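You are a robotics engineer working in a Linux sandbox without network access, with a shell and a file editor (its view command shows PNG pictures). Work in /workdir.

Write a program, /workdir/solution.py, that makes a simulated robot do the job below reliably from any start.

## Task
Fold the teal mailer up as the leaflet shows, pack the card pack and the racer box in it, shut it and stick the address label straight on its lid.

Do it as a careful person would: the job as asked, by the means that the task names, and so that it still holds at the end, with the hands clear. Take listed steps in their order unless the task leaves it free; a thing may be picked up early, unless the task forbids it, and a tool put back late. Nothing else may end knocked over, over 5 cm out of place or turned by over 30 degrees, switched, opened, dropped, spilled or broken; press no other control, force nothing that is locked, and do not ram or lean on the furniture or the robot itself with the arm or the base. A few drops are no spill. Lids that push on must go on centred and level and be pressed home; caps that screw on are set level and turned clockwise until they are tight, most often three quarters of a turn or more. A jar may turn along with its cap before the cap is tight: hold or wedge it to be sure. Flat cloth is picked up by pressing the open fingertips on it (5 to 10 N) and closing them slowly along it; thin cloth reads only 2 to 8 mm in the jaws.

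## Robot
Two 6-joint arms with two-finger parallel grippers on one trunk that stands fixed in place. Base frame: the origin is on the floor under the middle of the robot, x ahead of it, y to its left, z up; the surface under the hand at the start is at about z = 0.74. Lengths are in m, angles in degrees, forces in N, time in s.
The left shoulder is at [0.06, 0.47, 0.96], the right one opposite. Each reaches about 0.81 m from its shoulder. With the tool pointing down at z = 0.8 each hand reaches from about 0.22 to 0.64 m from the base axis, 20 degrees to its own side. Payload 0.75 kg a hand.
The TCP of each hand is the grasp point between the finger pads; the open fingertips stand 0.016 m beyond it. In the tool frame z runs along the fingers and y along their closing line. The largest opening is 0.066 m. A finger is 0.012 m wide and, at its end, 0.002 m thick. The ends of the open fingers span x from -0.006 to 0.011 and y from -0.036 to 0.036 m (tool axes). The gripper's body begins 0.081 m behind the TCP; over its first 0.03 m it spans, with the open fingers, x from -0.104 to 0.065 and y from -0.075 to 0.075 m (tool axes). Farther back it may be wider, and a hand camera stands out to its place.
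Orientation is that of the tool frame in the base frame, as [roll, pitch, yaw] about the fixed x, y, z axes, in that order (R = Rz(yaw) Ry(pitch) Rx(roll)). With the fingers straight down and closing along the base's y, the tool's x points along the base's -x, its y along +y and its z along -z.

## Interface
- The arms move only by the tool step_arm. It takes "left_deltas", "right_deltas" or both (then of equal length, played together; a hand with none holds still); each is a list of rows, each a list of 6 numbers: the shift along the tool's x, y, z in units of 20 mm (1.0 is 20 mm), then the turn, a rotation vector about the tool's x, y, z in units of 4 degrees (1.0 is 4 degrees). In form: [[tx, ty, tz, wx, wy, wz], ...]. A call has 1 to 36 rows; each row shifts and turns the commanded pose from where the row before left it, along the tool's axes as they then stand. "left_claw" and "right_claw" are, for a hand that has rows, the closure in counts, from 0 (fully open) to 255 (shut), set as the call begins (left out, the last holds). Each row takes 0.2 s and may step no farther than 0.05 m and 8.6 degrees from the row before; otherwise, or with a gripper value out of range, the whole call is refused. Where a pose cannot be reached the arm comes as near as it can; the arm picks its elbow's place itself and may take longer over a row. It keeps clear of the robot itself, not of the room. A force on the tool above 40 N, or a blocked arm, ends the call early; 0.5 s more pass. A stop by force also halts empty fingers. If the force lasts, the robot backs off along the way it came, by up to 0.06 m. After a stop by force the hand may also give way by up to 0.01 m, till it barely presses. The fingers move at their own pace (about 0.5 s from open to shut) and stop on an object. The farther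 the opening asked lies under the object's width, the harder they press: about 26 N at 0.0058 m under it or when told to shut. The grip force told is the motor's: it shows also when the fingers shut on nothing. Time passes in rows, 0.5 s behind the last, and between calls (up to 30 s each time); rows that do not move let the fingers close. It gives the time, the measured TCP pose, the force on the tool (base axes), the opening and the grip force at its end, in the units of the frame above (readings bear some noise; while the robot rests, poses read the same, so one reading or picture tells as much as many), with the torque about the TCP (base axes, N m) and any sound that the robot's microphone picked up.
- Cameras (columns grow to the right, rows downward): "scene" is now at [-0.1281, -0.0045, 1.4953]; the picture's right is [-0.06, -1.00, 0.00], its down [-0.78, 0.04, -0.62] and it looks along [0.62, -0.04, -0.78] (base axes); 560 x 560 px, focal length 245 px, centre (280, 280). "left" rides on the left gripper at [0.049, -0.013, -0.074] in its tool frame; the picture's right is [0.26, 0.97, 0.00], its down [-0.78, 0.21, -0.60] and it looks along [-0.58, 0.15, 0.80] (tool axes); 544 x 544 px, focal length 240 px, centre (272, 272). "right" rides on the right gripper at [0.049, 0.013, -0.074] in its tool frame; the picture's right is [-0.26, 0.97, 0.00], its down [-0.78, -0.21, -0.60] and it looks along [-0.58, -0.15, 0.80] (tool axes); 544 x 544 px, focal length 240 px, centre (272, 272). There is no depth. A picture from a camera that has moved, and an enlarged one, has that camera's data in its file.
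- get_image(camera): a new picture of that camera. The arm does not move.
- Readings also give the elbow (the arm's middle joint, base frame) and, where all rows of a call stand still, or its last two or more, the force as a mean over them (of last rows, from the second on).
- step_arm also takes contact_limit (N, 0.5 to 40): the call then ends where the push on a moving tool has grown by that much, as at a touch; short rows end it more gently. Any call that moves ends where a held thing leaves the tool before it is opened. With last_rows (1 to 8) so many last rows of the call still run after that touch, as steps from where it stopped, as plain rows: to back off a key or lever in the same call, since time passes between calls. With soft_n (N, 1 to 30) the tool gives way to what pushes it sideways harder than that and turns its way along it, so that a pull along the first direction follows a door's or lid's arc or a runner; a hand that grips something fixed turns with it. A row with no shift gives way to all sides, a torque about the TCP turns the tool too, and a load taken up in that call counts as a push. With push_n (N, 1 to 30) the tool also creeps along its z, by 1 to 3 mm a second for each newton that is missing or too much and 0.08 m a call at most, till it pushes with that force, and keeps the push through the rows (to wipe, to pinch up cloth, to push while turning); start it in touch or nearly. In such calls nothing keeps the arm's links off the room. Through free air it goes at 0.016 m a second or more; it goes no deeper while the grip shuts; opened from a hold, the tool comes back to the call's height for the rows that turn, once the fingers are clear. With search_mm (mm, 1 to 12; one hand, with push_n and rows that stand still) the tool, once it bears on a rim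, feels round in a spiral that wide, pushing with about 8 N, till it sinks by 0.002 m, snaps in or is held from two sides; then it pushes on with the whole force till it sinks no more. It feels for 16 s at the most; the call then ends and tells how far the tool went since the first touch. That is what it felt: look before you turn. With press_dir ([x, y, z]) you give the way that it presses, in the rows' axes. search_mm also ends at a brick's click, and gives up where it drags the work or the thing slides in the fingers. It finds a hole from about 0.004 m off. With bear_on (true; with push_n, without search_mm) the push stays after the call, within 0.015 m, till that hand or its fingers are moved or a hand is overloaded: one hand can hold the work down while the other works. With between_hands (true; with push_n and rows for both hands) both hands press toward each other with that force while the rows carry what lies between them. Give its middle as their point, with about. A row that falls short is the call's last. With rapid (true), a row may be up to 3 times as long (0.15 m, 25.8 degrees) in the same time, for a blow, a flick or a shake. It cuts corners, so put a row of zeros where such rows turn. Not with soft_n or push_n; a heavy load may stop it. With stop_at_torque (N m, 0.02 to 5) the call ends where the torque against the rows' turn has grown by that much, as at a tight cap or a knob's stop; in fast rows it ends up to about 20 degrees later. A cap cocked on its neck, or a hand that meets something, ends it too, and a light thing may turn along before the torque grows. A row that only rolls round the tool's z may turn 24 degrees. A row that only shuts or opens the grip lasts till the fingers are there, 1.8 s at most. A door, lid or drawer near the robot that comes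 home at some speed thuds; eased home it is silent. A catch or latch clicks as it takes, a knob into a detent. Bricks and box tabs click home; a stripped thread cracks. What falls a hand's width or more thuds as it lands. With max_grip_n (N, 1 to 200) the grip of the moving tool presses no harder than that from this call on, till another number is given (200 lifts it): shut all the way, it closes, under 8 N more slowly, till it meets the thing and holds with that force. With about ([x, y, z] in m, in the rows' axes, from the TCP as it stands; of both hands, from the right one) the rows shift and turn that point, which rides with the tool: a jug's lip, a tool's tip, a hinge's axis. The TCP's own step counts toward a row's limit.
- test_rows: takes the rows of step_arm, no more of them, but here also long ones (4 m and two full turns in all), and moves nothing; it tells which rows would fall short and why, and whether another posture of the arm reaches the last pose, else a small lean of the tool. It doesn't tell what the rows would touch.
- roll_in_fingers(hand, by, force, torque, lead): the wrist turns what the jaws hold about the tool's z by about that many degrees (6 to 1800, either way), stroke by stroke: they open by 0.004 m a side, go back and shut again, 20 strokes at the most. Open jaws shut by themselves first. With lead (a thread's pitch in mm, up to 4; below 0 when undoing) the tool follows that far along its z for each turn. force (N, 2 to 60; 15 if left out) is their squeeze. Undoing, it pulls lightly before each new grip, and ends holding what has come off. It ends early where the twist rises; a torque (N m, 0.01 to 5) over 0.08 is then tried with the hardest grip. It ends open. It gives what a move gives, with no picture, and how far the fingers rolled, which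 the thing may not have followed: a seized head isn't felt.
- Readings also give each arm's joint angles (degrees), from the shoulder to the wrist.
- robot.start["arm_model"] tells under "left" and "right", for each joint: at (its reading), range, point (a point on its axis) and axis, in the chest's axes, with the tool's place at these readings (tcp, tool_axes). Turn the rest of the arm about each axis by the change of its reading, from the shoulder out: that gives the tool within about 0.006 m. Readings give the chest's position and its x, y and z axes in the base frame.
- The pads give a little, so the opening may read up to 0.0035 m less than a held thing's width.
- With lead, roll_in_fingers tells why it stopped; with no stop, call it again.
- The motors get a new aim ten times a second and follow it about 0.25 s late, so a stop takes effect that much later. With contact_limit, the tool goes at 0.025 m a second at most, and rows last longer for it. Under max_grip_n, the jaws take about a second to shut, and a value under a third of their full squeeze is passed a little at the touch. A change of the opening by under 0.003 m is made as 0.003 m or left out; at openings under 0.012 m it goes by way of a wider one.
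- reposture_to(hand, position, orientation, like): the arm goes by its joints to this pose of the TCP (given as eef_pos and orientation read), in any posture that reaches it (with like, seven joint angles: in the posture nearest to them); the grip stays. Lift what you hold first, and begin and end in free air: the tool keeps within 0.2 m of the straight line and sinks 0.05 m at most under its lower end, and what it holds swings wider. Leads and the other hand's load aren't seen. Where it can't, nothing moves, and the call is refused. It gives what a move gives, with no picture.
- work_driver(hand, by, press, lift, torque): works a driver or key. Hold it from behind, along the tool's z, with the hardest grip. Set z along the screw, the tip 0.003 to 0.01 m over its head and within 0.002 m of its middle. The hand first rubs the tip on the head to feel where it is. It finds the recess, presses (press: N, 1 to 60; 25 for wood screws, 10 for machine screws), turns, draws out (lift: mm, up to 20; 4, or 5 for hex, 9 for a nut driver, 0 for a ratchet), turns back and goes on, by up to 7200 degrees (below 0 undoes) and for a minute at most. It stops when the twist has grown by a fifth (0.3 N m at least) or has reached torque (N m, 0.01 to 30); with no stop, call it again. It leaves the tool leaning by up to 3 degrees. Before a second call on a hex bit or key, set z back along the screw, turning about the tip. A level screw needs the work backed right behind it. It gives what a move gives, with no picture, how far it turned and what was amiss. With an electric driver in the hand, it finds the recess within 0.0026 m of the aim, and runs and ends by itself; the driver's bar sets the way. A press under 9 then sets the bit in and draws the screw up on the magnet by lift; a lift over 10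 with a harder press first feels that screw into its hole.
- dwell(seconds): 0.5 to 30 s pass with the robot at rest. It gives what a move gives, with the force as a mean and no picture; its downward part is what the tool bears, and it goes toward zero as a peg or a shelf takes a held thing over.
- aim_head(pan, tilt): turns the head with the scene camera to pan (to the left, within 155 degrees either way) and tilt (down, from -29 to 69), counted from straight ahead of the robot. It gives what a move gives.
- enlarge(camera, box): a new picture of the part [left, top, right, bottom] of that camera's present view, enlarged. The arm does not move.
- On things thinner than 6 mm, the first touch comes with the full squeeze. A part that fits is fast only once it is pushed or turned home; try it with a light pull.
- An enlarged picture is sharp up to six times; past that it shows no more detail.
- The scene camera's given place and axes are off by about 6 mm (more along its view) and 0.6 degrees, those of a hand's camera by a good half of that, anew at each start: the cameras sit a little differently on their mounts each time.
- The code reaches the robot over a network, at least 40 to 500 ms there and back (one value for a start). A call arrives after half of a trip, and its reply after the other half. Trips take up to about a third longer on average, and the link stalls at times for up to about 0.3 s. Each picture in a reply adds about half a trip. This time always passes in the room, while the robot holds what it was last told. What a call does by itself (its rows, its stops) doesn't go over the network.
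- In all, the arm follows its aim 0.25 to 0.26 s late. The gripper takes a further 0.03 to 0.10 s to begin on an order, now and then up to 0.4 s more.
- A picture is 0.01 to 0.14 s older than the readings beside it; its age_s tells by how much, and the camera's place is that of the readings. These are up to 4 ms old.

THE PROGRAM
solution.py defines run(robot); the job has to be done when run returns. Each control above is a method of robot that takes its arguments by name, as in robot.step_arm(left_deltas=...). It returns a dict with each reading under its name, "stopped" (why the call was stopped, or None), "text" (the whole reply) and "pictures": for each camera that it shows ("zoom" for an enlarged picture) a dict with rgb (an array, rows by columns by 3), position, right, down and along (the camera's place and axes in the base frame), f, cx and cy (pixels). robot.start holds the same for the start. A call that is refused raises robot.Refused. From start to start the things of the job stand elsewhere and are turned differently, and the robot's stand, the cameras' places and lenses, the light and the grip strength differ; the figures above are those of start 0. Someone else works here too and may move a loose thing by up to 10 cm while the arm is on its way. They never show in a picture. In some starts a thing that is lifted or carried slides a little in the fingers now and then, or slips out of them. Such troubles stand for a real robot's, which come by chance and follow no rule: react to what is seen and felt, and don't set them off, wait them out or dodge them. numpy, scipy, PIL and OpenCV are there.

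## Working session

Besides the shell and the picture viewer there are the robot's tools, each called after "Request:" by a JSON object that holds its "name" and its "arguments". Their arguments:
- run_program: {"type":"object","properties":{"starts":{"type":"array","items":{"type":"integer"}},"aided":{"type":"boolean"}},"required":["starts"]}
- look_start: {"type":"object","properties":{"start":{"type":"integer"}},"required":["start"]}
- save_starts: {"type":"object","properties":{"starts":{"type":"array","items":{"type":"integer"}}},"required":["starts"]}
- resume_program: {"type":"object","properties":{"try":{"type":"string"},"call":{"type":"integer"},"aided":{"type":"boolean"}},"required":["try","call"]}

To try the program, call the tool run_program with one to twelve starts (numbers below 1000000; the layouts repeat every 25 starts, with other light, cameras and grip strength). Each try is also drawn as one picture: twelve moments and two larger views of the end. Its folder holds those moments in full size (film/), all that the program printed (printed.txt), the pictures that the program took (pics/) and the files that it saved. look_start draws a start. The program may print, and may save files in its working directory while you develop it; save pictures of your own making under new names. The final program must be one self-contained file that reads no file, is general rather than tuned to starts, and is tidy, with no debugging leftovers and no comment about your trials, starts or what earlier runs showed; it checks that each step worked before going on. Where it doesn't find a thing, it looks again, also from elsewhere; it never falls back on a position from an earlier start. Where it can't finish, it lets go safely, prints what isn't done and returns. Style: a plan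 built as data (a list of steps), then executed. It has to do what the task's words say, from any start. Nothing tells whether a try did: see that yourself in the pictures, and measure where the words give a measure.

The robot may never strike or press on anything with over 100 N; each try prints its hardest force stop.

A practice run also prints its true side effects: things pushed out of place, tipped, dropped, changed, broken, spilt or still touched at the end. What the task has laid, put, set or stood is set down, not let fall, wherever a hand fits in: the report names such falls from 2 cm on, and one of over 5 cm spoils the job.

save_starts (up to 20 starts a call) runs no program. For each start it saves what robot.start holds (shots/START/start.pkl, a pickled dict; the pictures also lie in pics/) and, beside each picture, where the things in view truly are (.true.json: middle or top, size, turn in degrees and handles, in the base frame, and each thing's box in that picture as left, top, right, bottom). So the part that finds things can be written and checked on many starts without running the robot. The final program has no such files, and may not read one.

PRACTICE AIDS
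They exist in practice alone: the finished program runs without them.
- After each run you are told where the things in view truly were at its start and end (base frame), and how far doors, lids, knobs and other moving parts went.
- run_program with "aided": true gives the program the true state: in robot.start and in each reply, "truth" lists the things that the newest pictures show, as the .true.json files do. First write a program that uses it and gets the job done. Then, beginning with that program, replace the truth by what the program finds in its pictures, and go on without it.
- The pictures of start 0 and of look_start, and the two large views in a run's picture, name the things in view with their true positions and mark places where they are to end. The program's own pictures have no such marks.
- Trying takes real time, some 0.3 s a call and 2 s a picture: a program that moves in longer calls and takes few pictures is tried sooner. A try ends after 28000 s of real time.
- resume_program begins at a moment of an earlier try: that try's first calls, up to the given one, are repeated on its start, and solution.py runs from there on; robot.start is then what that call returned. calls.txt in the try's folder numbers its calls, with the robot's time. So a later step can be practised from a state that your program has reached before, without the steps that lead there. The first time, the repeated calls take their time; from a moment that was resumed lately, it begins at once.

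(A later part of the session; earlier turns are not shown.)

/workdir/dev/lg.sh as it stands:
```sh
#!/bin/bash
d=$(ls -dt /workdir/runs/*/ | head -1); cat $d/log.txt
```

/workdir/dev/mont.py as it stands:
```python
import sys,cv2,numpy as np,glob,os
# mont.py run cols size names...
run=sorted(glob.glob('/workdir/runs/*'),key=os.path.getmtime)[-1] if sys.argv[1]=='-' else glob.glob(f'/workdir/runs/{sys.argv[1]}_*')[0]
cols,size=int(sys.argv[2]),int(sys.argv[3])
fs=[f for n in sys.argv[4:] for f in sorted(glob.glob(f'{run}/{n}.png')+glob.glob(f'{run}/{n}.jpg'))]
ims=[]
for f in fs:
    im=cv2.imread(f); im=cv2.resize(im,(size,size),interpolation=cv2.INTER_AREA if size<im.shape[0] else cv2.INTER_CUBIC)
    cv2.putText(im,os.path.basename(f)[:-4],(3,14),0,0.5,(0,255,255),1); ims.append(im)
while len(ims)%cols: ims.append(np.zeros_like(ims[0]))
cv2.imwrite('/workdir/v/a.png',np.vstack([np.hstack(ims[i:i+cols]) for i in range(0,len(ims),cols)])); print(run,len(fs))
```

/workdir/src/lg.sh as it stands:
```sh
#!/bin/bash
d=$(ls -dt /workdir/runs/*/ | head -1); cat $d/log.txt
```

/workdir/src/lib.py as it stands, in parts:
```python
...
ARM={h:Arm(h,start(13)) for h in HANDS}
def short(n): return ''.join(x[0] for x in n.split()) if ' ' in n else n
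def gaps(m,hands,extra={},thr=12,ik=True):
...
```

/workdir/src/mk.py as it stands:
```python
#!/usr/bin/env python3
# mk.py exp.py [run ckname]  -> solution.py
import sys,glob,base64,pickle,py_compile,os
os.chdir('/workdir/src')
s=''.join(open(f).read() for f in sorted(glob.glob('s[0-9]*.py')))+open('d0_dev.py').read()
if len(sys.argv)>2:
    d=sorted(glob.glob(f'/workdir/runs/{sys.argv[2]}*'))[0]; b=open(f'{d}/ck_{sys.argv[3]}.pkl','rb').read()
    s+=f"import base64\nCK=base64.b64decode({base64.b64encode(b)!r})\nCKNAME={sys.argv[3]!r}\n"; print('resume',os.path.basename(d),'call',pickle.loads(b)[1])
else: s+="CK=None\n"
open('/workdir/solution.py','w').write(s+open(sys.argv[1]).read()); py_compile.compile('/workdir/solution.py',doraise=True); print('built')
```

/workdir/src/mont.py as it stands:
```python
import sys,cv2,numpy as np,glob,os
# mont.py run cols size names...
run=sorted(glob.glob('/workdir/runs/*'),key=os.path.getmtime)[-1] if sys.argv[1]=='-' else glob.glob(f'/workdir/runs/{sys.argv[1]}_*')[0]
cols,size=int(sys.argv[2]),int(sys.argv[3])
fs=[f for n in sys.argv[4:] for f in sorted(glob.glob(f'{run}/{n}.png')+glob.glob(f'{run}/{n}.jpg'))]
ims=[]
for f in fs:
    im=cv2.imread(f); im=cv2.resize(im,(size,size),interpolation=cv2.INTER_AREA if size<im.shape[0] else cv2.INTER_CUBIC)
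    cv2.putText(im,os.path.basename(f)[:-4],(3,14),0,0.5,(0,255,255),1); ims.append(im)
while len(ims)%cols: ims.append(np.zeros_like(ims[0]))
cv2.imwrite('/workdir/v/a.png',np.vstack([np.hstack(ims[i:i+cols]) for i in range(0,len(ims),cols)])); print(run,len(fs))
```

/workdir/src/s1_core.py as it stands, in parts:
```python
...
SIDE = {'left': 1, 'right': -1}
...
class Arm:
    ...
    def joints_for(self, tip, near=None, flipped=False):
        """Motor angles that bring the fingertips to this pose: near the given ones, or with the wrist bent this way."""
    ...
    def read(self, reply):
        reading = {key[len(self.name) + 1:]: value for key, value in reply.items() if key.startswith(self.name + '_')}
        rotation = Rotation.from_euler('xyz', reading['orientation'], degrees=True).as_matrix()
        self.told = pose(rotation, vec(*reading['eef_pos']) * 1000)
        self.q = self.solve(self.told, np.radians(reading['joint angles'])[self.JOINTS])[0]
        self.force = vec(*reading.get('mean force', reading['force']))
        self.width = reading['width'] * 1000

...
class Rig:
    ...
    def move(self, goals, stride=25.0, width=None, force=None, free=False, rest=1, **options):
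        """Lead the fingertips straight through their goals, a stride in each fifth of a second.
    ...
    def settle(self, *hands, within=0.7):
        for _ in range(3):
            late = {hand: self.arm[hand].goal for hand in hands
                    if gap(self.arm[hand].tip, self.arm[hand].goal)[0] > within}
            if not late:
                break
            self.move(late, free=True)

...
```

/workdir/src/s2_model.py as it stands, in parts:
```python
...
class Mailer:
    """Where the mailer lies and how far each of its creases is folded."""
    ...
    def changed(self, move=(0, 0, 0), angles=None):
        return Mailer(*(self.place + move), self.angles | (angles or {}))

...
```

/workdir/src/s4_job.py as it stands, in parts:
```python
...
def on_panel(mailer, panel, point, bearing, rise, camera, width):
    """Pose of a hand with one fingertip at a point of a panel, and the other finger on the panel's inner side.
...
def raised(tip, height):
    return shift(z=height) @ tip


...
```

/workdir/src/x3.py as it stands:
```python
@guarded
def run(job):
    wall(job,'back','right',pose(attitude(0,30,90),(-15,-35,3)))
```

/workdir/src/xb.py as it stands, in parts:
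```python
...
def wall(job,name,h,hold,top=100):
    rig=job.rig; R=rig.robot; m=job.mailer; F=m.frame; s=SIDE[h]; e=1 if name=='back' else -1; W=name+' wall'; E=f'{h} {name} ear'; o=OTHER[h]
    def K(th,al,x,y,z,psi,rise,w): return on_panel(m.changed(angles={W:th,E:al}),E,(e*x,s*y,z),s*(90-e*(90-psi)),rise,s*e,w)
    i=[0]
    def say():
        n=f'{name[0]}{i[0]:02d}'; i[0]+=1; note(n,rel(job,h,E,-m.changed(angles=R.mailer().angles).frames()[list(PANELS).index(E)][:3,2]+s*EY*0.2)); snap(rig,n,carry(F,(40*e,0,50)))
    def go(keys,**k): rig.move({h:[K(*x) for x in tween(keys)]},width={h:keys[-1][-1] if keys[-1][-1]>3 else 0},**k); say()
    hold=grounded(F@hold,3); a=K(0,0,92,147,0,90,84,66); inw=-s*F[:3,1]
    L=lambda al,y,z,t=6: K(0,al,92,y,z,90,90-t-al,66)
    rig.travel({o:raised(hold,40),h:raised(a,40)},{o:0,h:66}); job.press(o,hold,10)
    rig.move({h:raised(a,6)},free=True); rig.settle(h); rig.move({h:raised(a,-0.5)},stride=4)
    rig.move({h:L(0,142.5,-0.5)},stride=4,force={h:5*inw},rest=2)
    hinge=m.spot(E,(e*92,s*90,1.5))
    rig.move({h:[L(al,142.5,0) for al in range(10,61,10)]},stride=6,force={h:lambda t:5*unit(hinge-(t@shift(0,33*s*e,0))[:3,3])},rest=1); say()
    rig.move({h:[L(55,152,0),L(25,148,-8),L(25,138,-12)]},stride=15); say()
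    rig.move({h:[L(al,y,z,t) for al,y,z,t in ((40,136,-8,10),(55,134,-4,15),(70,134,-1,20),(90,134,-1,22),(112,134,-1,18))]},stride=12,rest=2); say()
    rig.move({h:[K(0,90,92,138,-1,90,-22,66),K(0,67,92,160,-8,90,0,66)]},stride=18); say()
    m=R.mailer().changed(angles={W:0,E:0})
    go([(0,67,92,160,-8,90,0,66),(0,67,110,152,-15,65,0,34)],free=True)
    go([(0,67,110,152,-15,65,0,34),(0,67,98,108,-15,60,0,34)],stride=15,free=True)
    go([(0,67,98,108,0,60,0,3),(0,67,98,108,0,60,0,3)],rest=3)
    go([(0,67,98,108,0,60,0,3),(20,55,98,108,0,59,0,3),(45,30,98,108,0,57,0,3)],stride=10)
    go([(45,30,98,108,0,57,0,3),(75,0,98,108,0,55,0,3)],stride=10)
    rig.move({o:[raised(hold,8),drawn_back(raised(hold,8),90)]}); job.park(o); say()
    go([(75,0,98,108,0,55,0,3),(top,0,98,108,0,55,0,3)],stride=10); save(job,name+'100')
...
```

View /workdir/v/a.png

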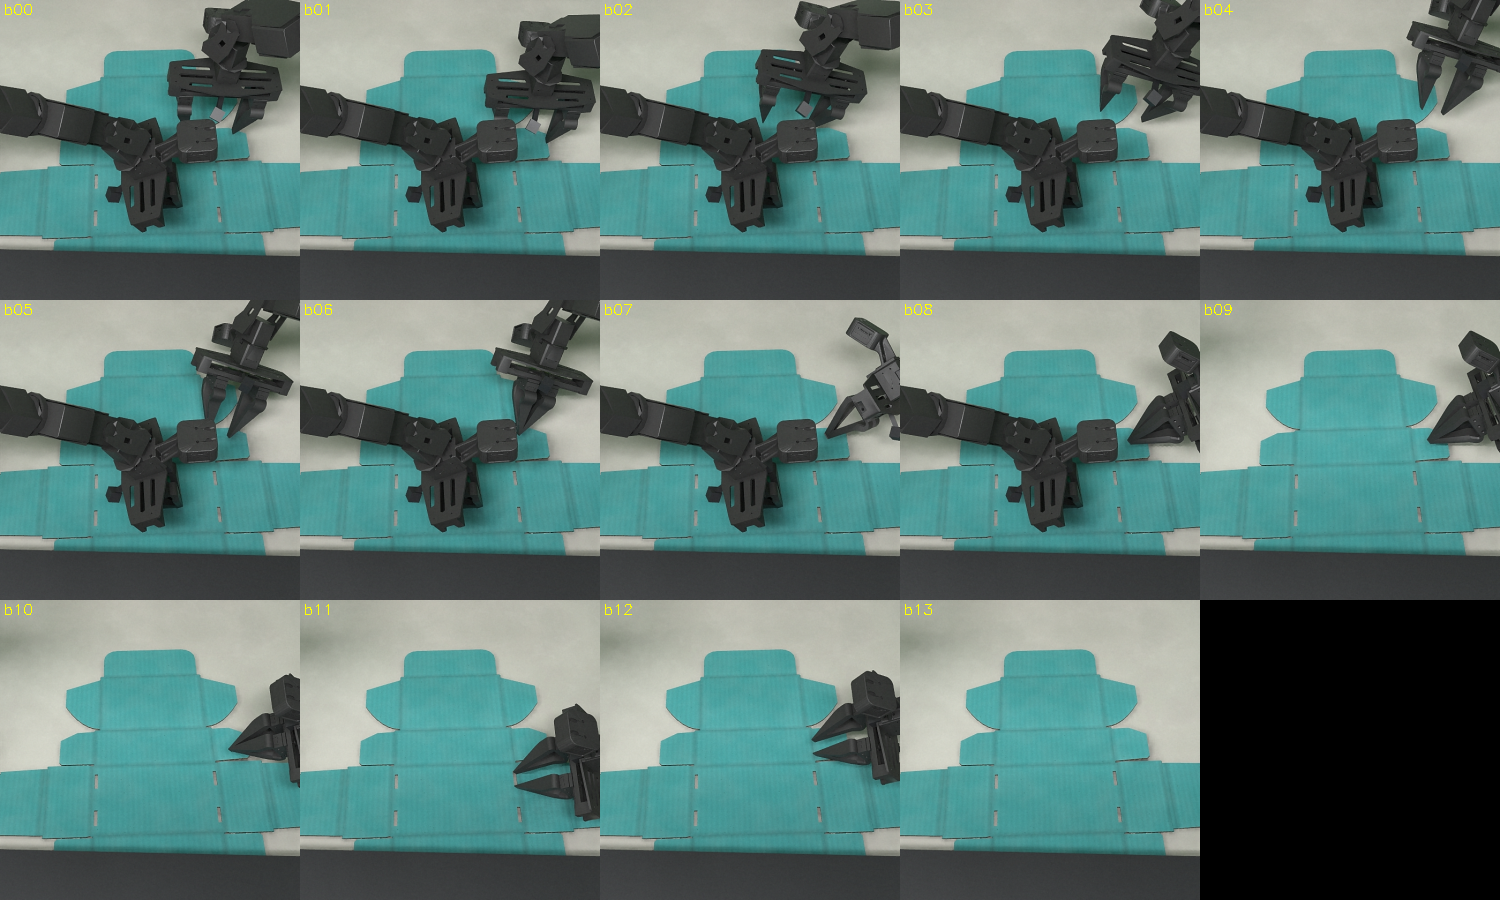

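```bash
cd /workdir/src; python3 - <<'E'
s=open('xb.py').read()
a=s.index("    rig.move({h:raised(a,6)},free=True)"); b=s.index("    rig.move({h:[L(al,y,z,t)")
s=s[:a]+"""    rig.move({h:raised(a,6)},free=True); rig.settle(h); rig.move({h:raised(a,-0.5)},stride=4)
    for top_ in (22,40):
        rig.move({h:L(0,142.5,-0.5)},stride=4,force={h:5*inw},rest=2)
        rig.move({h:[L(al,142.5,0) for al in np.linspace(0,top_,4)[1:]]},stride=6,force={h:5*inw},rest=1); say()
        rig.move({h:[L(top_*.8,149,0),raised(a,3),raised(a,-0.5)]},stride=8); say()
    rig.move({h:[L(0,138,1),L(20,136,-12)]},stride=10); say()
"""+s[b:]
open('xb.py','w').write(s)
E
cat xb.py x3.py > /tmp/x.py; python3 mk.py /tmp/x.py 027 drag
```

```text
resume 027_start13 call 57
built
```

Request:
{"name": "resume_program", "arguments": {"try": "027_start13", "call": 57, "aided": true}}

```text
start 13: the program ran to its end; ended at 192 s after 44 calls; force stops 0; side effects: none; picture: runs/037_start13/film.png
truly, at the start (base frame, m): teal mailer middle [0.348, 0.0, 0.741], turned -90.0 degrees; card pack middle [0.345, 0.323, 0.758], turned -6.0 degrees; teal mailer inside top [0.352, 0.0, 0.743], turned -90.0 degrees; racer box middle [0.365, 0.452, 0.76], turned -13.0 degrees; address label middle [0.278, -0.348, 0.815], turned -99.0 degrees; teal mailer right outer wall middle [0.347, -0.126, 0.741], turned to -0.0 degrees (shut 90.0, open 0.0); teal mailer left inner wall middle [0.348, 0.197, 0.741], turned to 0.0 degrees (shut 90.0, open 0.0); teal mailer right wall top middle [0.347, -0.162, 0.741], turned to 0.0 degrees (shut 90.0, open 0.0); teal mailer right front ear middle [0.26, -0.115, 0.741], turned to -0.0 degrees (shut 90.0, open 0.0); teal mailer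 left wall top middle [0.348, 0.162, 0.741], turned to 0.0 degrees (shut 90.0, open 0.0); teal mailer right back ear middle [0.435, -0.115, 0.741], turned to 0.0 degrees (shut 90.0, open 0.0); teal mailer right inner wall middle [0.347, -0.197, 0.741], turned to 0.0 degrees (shut 90.0, open 0.0); teal mailer left outer wall middle [0.348, 0.126, 0.741], turned to -0.0 degrees (shut 90.0, open 0.0); teal mailer front wall middle [0.259, 0.0, 0.741], turned to 0.0 degrees (shut 90.0, open 0.0); teal mailer back wall middle [0.437, 0.0, 0.741], turned to -0.0 degrees (shut 90.0, open 0.0); teal mailer left back ear middle [0.436, 0.115, 0.741], turned to 0.0 degrees (shut 90.0, open 0.0)
truly, at the end (base frame, m): teal mailer middle [0.261, 0.027, 0.742], turned -89.0 degrees; card pack middle [0.345, 0.323, 0.758], turned -6.0 degrees; teal mailer inside top [0.265, 0.027, 0.743], turned -89.0 degrees; racer box middle [0.365, 0.452, 0.76], turned -13.0 degrees; address label middle [0.278, -0.348, 0.815], turned -99.0 degrees; teal mailer right back ear middle [0.338, -0.086, 0.767], turned to 16.5 degrees (shut 90.0, open 0.0); teal mailer right lid wing middle [0.41, -0.077, 0.82], turned to 0.0 degrees (shut 90.0, open 0.0); teal mailer right outer wall middle [0.263, -0.099, 0.742], turned to 0.0 degrees (shut 90.0, open 0.0); teal mailer right wall top middle [0.264, -0.135, 0.742], turned to 0.0 degrees (shut 90.0, open 0.0); teal mailer back wall middle [0.342, 0.028, 0.763], turned to 41.5 degrees (shut 90.0, open 0.0); teal mailer lid middle [0.408, 0.029, 0.82], turned to -1.1 degrees (shut 90.0, open 0.0); teal mailer right inner wall middle [0.264, -0.17, 0.742], turned to 0.0 degrees (shut 90.0, open 0.0); teal mailer tuck flap middle [0.472, 0.03, 0.875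], turned to -0.0 degrees (shut 90.0, open 0.0); teal mailer front wall middle [0.172, 0.025, 0.742], turned to 0.6 degrees (shut 90.0, open 0.0); teal mailer left lid wing middle [0.406, 0.135, 0.82], turned to 0.0 degrees (shut 90.0, open 0.0); teal mailer left back ear middle [0.339, 0.143, 0.762], turned to 0.0 degrees (shut 90.0, open 0.0)
truly, parts that move: teal mailer right outer wall turns from 90 (shut) to 0 (open) degrees: -0 at the start, -0 to 0.5 on the way, 0 at the end; teal mailer left inner wall turns from 90 (shut) to 0 (open) degrees: 0 at the start, 0 to 0 on the way, 0 at the end; teal mailer right wall top turns from 90 (shut) to 0 (open) degrees: 0 at the start, 0 to 0 on the way, 0 at the end; teal mailer right front ear turns from 90 (shut) to 0 (open) degrees: -0 at the start, -0 to 0.5 on the way, 0.5 at the end; teal mailer left wall top turns from 90 (shut) to 0 (open) degrees: 0 at the start, 0 to 0 on the way, 0 at the end; teal mailer right back ear turns from 90 (shut) to 0 (open) degrees: 0 at the start, -6.7 to 108 on the way, 16.5 at the end; teal mailer right inner wall turns from 90 (shut) to 0 (open) degrees: 0 at the start, 0 to 0 on the way, 0 at the end; teal mailer left outer wall turns from 90 (shut) to 0 (open) degrees: -0 at the start, -0 to -0 on the way, 0 at the end
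```

```bash
cd /workdir/src; ./lg.sh | cut -c1-220; python3 mont.py - 6 270 'b*'
```

```text
b00 rbe=20 at [304.   2.   3.] tip [  92.5 -141.5    0.2] F [-0. -7. -7.] w 66.1
b01 rbe=4 at [304.   2.   3.] tip [  90.4 -146.2   -4.2] F [-0.  1.  9.] w 66.1
b02 rbe=49 at [304.   2.   4.] tip [  89.3 -139.1   -2.9] F [ 0. -2. -6.] w 66.1
b03 rbe=22 at [304.   2.   4.] tip [  88.3 -142.6  -20.9] F [2. 2. 9.] w 66.1
b04 rbe=22 at [304.   2.   4.] tip [  89.  -136.1  -13. ] F [-3. -2. -5.] w 66.1
b05 rbe=108 at [304.   2.   4.] tip [  91.8 -132.6   -0.7] F [ -9. -10.   2.] w 66.1
b06 rbe=56 at [304.   2.   4.] tip [  88.9 -159.4    4.8] F [10.  9. -5.] w 66.1
b07 rbe=56 at [304.   2.   4.] tip [ 110.6 -154.    -3.1] F [-13.  -9.   1.] w 33.8
b08 rbe=56 at [304.   2.   4.] tip [  97.  -111.1  -11.7] F [-12.  -9.   4.] w 33.8
b09 rbe=67 at [304.   2.   4.] tip [  97.7 -107.7   -0.2] F [-10.  -8.   4.] w 1.9
b10 rbe=31 bw=40 at [304.   2.   4.] tip [  97.5 -108.3    0.1] F [ 11.   7. -10.] w 2.3
b11 bw=73 at [304.   2.   4.] tip [  97.6 -108.6    0.7] F [-8. -3.  4.] w 1.9
b12 bw=73 at [304.   2.   4.] tip [  97.8 -108.     0.9] F [-4. -2.  4.] w 1.9
b13 rbe=1 bw=97 fw=1 at [303.   3.   5.] tip [  99.2 -107.6    1.2] F [ 7.  3. -6.] w 1.9
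== checkpoint back100 call 98 t 185.9
b14 rbe=-7 bw=53 l=-1 fw=1 at [245.  32.  -3.] tip [ 109.2 -107.6   -7.6] F [4. 2. 6.] w 20.5
STOP 101 stopped in row 8 (right hand): the held thing left the tool; the commanded pose is now the measured one
  File "solution.py", line 841, in run
    wall(job,'back','right',pose(attitude(0,30,90),(-15,-35,3)))
  File "solution.py", line 836, in wall
    rig.move({h:[P(th,105,85,20) for th in (130,115,100,85)]},stride=10); say()
  File "solution.py", line 288, in move
    self.play({hand: way + way[-1:] * rest for hand, way in commands.items()}, width or {}, options)
  File "solution.py", line 308, in play
    raise Setback(f'a move was stopped: {trouble}')
<run_path>.Setback: a move was stopped: stopped in row 8 (right hand): the held thing left the tool; the commanded pose is now the measured one
/workdir/runs/037_start13 15
```

View /workdir/v/a.png

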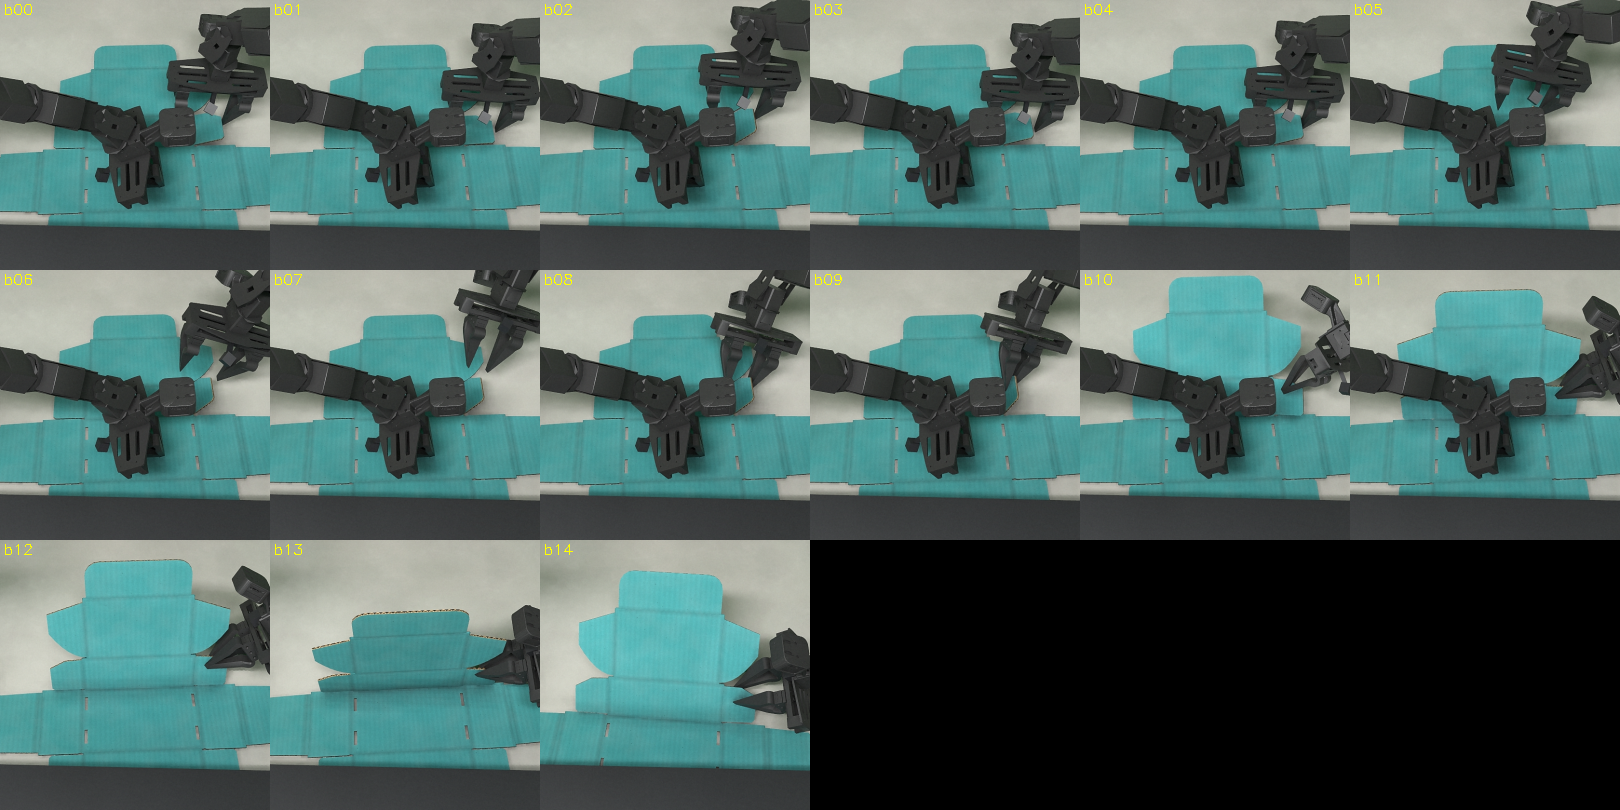

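```bash
cd /workdir/src; cat > o4.py <<'E'
from lib import *
for name,x0,y0,h in (('back',303,0,'right'),('front',365,0,'right')):
  m=Mailer(x0,y0,0); s=SIDE[h]; e=1 if name=='back' else -1; W=name+' wall'; E=f'{h} {name} ear'; a=ARM[h]
  def K(th,al,x,y,z,psi,rise,w): return on_panel(m.changed(angles={W:th,E:al}),E,(e*x,s*y,z),s*(90-e*(90-psi)),rise,s*e,w)
  for psi in (55,40):
    print(name,psi)
    for th,al in ((0,60),(20,55),(45,30),(75,0),(100,0),(125,0),(145,0),(155,0)):
        G=K(th,al,98,108,0,psi,0,3); o=[]
        for fl in (False,True):
            try: o.append(np.degrees(a.joints_for(G,flipped=fl)).round()[3:])
            except Setback: o.append(None)
        g=gaps(m.changed(angles={W:th,E:al}),{h:(G,3)},ik=False,thr=8)
        print(th,al,*o,{k:v for k,v in g.items() if not k.endswith(short(E)) or k[2]!='f'})
E
python3 o4.py
```

```text
back 55
0 60 [41. 83.  8.] [-139.  -83. -172.] {}
20 55 [41. 59. -7.] [-139.  -59.  173.] {}
45 30 [ 72.  44. -67.] [-108.  -44.  113.] {}
75 0 [  85.   52. -123.] [-95. -52.  57.] {}
100 0 [ 114.   43. -166.] [-66. -43.  14.] {}
125 0 [151.  52. 145.] [-29. -52. -35.] {}
145 0 [169.  71. 120.] [-11. -71. -60.] {'r.rail-table': -15, 'r.rail-riw': 0, 'r.cube-table': 4, 'r.cube-riw': 1, 'r.d405-platform': 7, 'r.wrist-platform': 5}
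155 0 None [ -6. -81. -70.] {'r.f+-row': 0, 'r.f+-rwt': 0, 'r.f+-riw': 0, 'r.rail-table': -33, 'r.rail-riw': 0, 'r.cube-table': -5, 'r.cube-riw': 0, 'r.d405-platform': 0, 'r.wrist-platform': 0}
back 40
0 60 None None {'r.d405-table': -7, 'r.d405-tf': 8}
20 55 [38. 81. -2.] None {}
45 30 [ 49.  57. -46.] [-131.  -57.  134.] {'r.f--rw': 0}
75 0 [ 62.  47. -98.] [-118.  -47.   82.] {'r.f+-rw': 3, 'r.f--rw': 3}
100 0 [  96.   24. -142.] [-84. -24.  38.] {'r.f+-rw': 3, 'r.f--rw': 3}
125 0 None [ -6. -33. -45.] {'r.f+-rw': 3, 'r.f--rw': 3}
145 0 [-164.   59.  113.] [ 16. -59. -67.] {'r.f+-rw': 3, 'r.f--rw': 3, 'r.rail-table': -2, 'r.d405-platform': 7, 'r.wrist-platform': 1}
155 0 [-159.   72.  107.] [ 21. -72. -73.] {'r.f+-row': 5, 'r.f+-rwt': 4, 'r.f+-riw': 4, 'r.f+-rw': 3, 'r.f--rw': 3, 'r.rail-table': -24, 'r.rail-riw': 2, 'r.cube-table': 7, 'r.cube-riw': 4, 'r.d405-platform': 0, 'r.motor-platform': 8, 'r.wrist-platform': 0}
front 55
0 60 [-124.   32.   23.] [  56.  -32. -157.] {'r.rail-platform': 4, 'r.d405-platform': 0, 'r.motor-platform': 0, 'r.wrist-platform': 4}
20 55 [-157.    8.   55.] [  23.   -8. -125.] {'r.d405-platform': 0}
45 30 [127.  30. 146.] [-53. -30. -34.] {}
75 0 None [-46. -45.  -5.] {}
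100 0 [  98.   48. -138.] [-81. -48.  42.] {}
125 0 [  81.   63. -106.] [-99. -63.  74.] {}
145 0 [ 76.  76. -88.] [-104.  -76.   92.] {'r.rail-table': -15, 'r.rail-riw': 0}
155 0 [ 76.  82. -79.] [-104.  -82.  101.] {'r.f--row': 0, 'r.f--rwt': 0, 'r.f--riw': 0, 'r.rail-table': -33, 'r.rail-riw': 0}
front 40
0 60 [-110.   50.   20.] [  70.  -50. -160.] {'r.f+-platform': 4, 'r.f--platform': 4, 'r.rail-platform': 0, 'r.d405-table': -7, 'r.d405-platform': 0, 'r.motor-platform': 0, 'r.wrist-platform': 0}
20 55 [-112.   26.   20.] [  68.  -26. -160.] {'r.rail-platform': 1, 'r.d405-platform': 0, 'r.motor-platform': 1}
45 30 [174.  15. 111.] [ -6. -15. -69.] {}
75 0 None [-48. -21.   6.] {}
100 0 [  73.   38. -110.] [-107.  -38.   70.] {}
125 0 [ 61.  62. -87.] [-119.  -62.   93.] {}
145 0 [ 61.  80. -74.] [-119.  -80.  106.] {'r.rail-table': -2}
155 0 [ 63.  89. -68.] [-117.  -89.  112.] {'r.f--row': 5, 'r.f--rwt': 4, 'r.f--riw': 4, 'r.rail-table': -24, 'r.rail-riw': 2}
```

```bash
cd /workdir/runs; for d in 00* 01*; do echo "$d: $(ls $d | wc -l) $(grep -h -c . $d/log.txt $d/printed.txt 2>/dev/null | tr '\n' ' ')"; done; for d in 01*; do f=$d/log.txt; [ -f $f ] || f=$d/printed.txt; echo == $d; grep -h -o -E "(rfe|lfe|fw|bw|rbe|row|riw|low)=[-0-9.]+" $f | uniq | tr '\n' ' ' | cut -c1-500; echo; done
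```

```text
003_start5: 13 49 
004_start13: 32 47 
005_start13: 22 26 
006_start13: 23 67 0 
007_start13: 23 22 0 
008_start13: 23 27 0 
009_start13: 122 0 0 
009_start9: 122 0 0 
010_start13: 21 36 0 
011_start13: 21 19 0 
012_start13: 6 0 12 
013_start13: 23 8 0 
014_start13: 21 20 0 
015_start13: 7 8 0 
016_start13: 17 9 0 
017_start13: 17 11 0 
018_start13: 7 10 0 
019_start13: 17 17 0 
== 010_start13

== 011_start13

== 012_start13

== 013_start13

== 014_start13

== 015_start13

== 016_start13
lfe=0 rfe=-0 fw=-0 low=0 row=-0 riw=-0 rbe=-0 lfe=0 rfe=-0 fw=-0 low=0 row=-0 riw=-0 rbe=-0 lfe=0 rfe=-0 fw=-0 low=0 row=-0 riw=-0 rbe=-0 lfe=0 rfe=-0 fw=-0 low=0 row=-0 riw=-0 rbe=-0 lfe=0 rfe=-0 fw=-0 low=0 row=-0 riw=0 bw=-0 

== 017_start13
lfe=0 rfe=0 fw=-0 low=0 row=-0 riw=0 rbe=-0 lfe=0 rfe=0 fw=-0 low=0 row=-0 riw=0 rbe=-0 lfe=0 rfe=0 fw=-0 low=0 row=-0 riw=0 rbe=-0 lfe=0 rfe=-0 fw=-0 low=0 row=-0 riw=0 rbe=-0 lfe=0 rfe=-0 fw=-0 low=0 row=-0 riw=0 bw=-0 

== 018_start13

== 019_start13
rfe=26 lfe=0 fw=-0 row=0 low=0 riw=0 rbe=-0 rfe=40 lfe=0 fw=-0 low=0 row=0 riw=0 rbe=-0 lfe=0 rfe=63 fw=-0 low=0 row=0 riw=0 rbe=-0 lfe=0 rfe=93 fw=-0 low=0 row=-0 riw=0 bw=-0 lfe=0 rfe=112 fw=-0 low=0 row=-0 riw=0 bw=-0 
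```

```bash
cd /workdir/runs; cut -c1-200 019*/log.txt | head -20; cut -c1-160 015*/log.txt; cut -c1-160 018*/log.txt; cat ../dev/e13.py | head -50
```

```text
6 1.5 None 42 2.2 [-3. -7.  4.] [ -6. -10.   4.] -0:(47.7,-0.6) [-1. -6. -8.] 12:(47.6,0.5) 13:(47.5,0.4)
6 0.5 None 42 1.1 [ -6. -10.   6.] [ -5. -11.   9.] 0:(50.0,-0.9) [-1. -4. -8.] 13:(47.7,0.3) 14:(47.7,0.4)
6 -0.5 None 42 0.8 [-0. -3. 11.] [ -5. -16.  12.] 0:(52.1,-0.6) [-1. -4. -7.] 13:(47.8,0.7) 14:(47.8,0.9)
6 -2 None 42 0.7 [ -6. -13.  13.] [ -8. -18.  18.] 0:(54.0,-0.8) [-0. -5. -8.] 12:(47.8,0.9) 14:(47.8,0.7)
6 2.5 (5, 10) 42 2.6 [-4. -8.  2.] [ -4. -11.   4.] -0:(47.9,0.0) [ 1. -3. 24.] -0:(48.2,-0.7) [-3. -6. -8.] 12:(47.8,0.1) 13:(47.6,-0.1)
6 1.5 (5, 10) 42 1.9 [-3. -7.  4.] [ -4. -11.   3.] 0:(47.9,-0.2) [4. 2. 7.] -0:(48.2,-0.7) [-1. -5. -8.] 13:(47.9,-0.1) 14:(47.7,0.3)
6 0 (8, 10) 42 0.9 [-4. -9.  7.] [ -4. -10.   5.] 1:(48.7,-1.2) [ 4. -3.  8.] 0:(48.0,-1.3) [ 0. -4. -7.] 14:(47.9,-0.2) 15:(47.9,-0.4)
6 1.5 (8, 20) 40 1.4 [-4. -6.  4.] [ -4. -11.   3.] 1:(47.9,-1.3) [ 4.  0. 21.] 0:(48.0,-1.3) [-1. -8. -8.] 12:(47.6,-0.7) 13:(47.9,-0.3)
6 1.5 (5, 10) 38 1.4 [-4. -7.  4.] [ -5. -11.   3.] 1:(48.0,-1.2) [-1. -4. 25.] 1:(48.2,-1.5) [-1. -9. -8.] 10:(47.7,-1.3) 11:(47.4,-0.9)
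6 1 (5, 10) 42 0.7 [-3. -8.  5.] [-5. -9.  3.] 1:(48.2,-1.8) [3. 1. 8.] 1:(48.2,-1.7) [-0. -3. -8.] 15:(47.7,-0.8) 16:(47.8,-1.0)
15.7
60 53:(38.5,0.2) [-0.2 -1.8 -7.9] back 10 25.5 25.5 rfe=26 lfe=0 fw=-0 row=0 low=0 rwt=0 lwt=-0 riw=0 liw=-0 lbe=0 rbe=-0
90 78:(36.3,3.1) [-4.6 -8.8  2.2] back 40 40.8 39.7 rfe=40 lfe=0 fw=-0 low=0 row=0 rwt=0 lwt=-0 riw=0 liw=-0 lbe=0 rbe=-0
120 110:(34.9,2.4) [-4.5 -8.9  2.8] back 70 63.6 63.3 lfe=0 rfe=63 fw=-0 low=0 row=0 lwt=-0 rwt=-0 liw=-0 riw=0 lbe=0 rbe=-0
150 146:(36.3,0.6) [-3.4 -7.7  4.8] back 100 93.7 93.1 lfe=0 rfe=93 fw=-0 low=0 lwt=-0 row=-0 liw=-0 rwt=-0 riw=0 lbe=0 bw=-0
170 171:(36.8,-1.9) [-3.9 -7.9  5.2] back 120 112.6 111.6 lfe=0 rfe=112 fw=-0 low=0 lwt=-0 row=-0 liw=-0 rwt=-0 lbe=0 riw=0 bw=-0
109.0
8 5 [-137.7    0.8] [ -5. -11.   4.] -0.0 | [-137.5    4.9] 4.6 | [-136.6   11.4] 11.9 12.5 back 0.0 [0.348, 0.0, 0.741]
8 10 [-137.6    1. ] [ -8. -17.  10.] -0.0 | [-137.2    1.7] 1.3 | [-137.     8.1] 7.8 8.8 back -0.0 [0.348, 0.0, 0.741]
25 5 [-137.4    1.5] [ -7. -14.  10.] -0.0 | [-137.2    4.3] 3.2 | [-136.9    9.4] 8.8 9.4 back -0.0 [0.348, 0.0, 0.741]
25 10 [-137.1    1.5] [-10. -21.  16.] -0.0 | [-137.2    1.6] 0.3 | [-137.     7.8] 7.1 7.8 back -0.0 [0.348, 0.0, 0.741]
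45 5 [-137.3    2.5] [ -5. -12.  11.] 0.0 | [-136.9    6.6] 2.8 | [-135.9   13.5] 10.4 10.7 back 0.0 [0.348, 0.0, 0.741]
45 10 [-136.7    2.2] [ -7. -19.  15.] 0.0 | [-136.6    4.3] 1.0 | [-135.9    7.9] 4.6 5.0 back 0.1 [0.348, 0.0, 0.741]
62 5 [-138.3    2.8] [ -4. -14.  11.] 0.1 | [-138.3    6.1] 2.9 | [-137.4   11.7] 9.1 9.3 back -0.0 [0.348, 0.0, 0.741]
62 10 [-137.4    2.6] [ -5. -17.  13.] 0.1 | [-137.2    2.8] 0.2 | [-136.7    9.7] 6.9 7.6 back 0.1 [0.348, 0.001, 0.741]
20 43 2.5 [ -5. -11.   5.] -0:(47.7,0.2) 1:(47.4,0.1) 3:(47.5,0.5) 7:(47.5,0.8) 10:(47.6,0.9) 0:(42.3,14.5)
rest 0.0
45 43 3.3 [ -3. -11.   8.] 0:(47.9,0.9) 0:(47.5,2.2) 4:(47.5,2.6) 6:(47.5,2.9) 9:(47.5,3.0) 12:(47.7,3.3) 18:(47.9,3.8) 22:(47.9,4.2) 24:(48.2,4.4) 27:(48.2,4.6
rest 21.3
45 39 2.5 [ -4. -16.  16.] 21:(42.2,-15.4) 21:(36.4,-6.1) 21:(39.2,-7.2) 21:(39.8,-4.7) 24:(39.3,-2.6) 26:(39.7,-1.8) 28:(40.5,-1.3) 32:(40.5,-0.4) 36:(40.3,0.5
rest 24.4
60 42 2.7 [ -5. -14.  14.] 24:(42.9,-18.4) 24:(39.5,-11.4) 24:(40.7,-8.9) 24:(41.0,-6.5) 24:(42.1,-3.2) 24:(42.2,-0.9) 27:(42.9,0.9) 32:(42.5,1.6) 35:(43.5,1.5)
rest 26.5
5 42 0.8 [-4. -9.  3.] 26:(38.7,-19.2) 26:(39.6,-16.1) 26:(39.9,-14.2) 26:(41.0,-10.8) 28:(41.0,-8.8) 29:(42.0,-7.1) 32:(42.5,-6.7) 36:(42.3,-6.3) 39:(42.0,-5.5
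rest 28.3
def run(robot):
    b=Rig(robot); M=true_frame(b); rng=np.random.default_rng(1)
    park={'left':T(DOWN,[0.25,0.36,0.98]),'right':T(DOWN,[0.25,-0.36,0.98])}
    b.go(**park); b.pic('scene')
    for h,sg in (('left',1),('right',-1)):
        a=b.arm[h]; n=0; G0=at(M,[0,60*sg,110],DOWN); b.go(**{h:G0})
        for k in range(3000):
            roll=rng.uniform(-180,180)
            G=at(M,[rng.uniform(-90,190),sg*rng.uniform(-60,170),rng.choice([22,25,30,60,110])],lean(sg*rng.uniform(0,200),rng.uniform(0,45),[cd(roll),sd(roll),0]))
            try:
                q=a.q; k=nsteps(a.goal,G,0.03,6.5); ok=k<22
                for i in range(1,k+1):
                    if not ok: break
                    Gi=interp(a.goal,G,i/k); qn=a.joints_for(Gi,q); ok=np.abs(qn-q).max()<0.3 and a.kin.margin(qn)>4 and qn[4]>0.2; q=qn
                    V=np.vstack([v for kk,v in hand_parts(Gi,66,h).items()]); ok=ok and V[:,2].min()>0.758 and not (((V[:,0]<0.21)|(abs(V[:,1])>0.22)|(V[:,0]>0.62))&(V[:,2]<0.86)).any()
            except RuntimeError: continue
            if not ok: continue
            b.go(**{h:G},hold=2); b.pic(h,f'{h}{n:02d}'); n+=1
            if n==36: break
        b.go(**{h:T(p=[0,0,0.1])@a.goal}); b.note(robot.reposture_to(hand=h,position=list(park[h][:3,3]),orientation=[180,0,180])); a.resync()
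    pickle.dump(robot.start['arm_model'],open('am.pkl','wb'))
```

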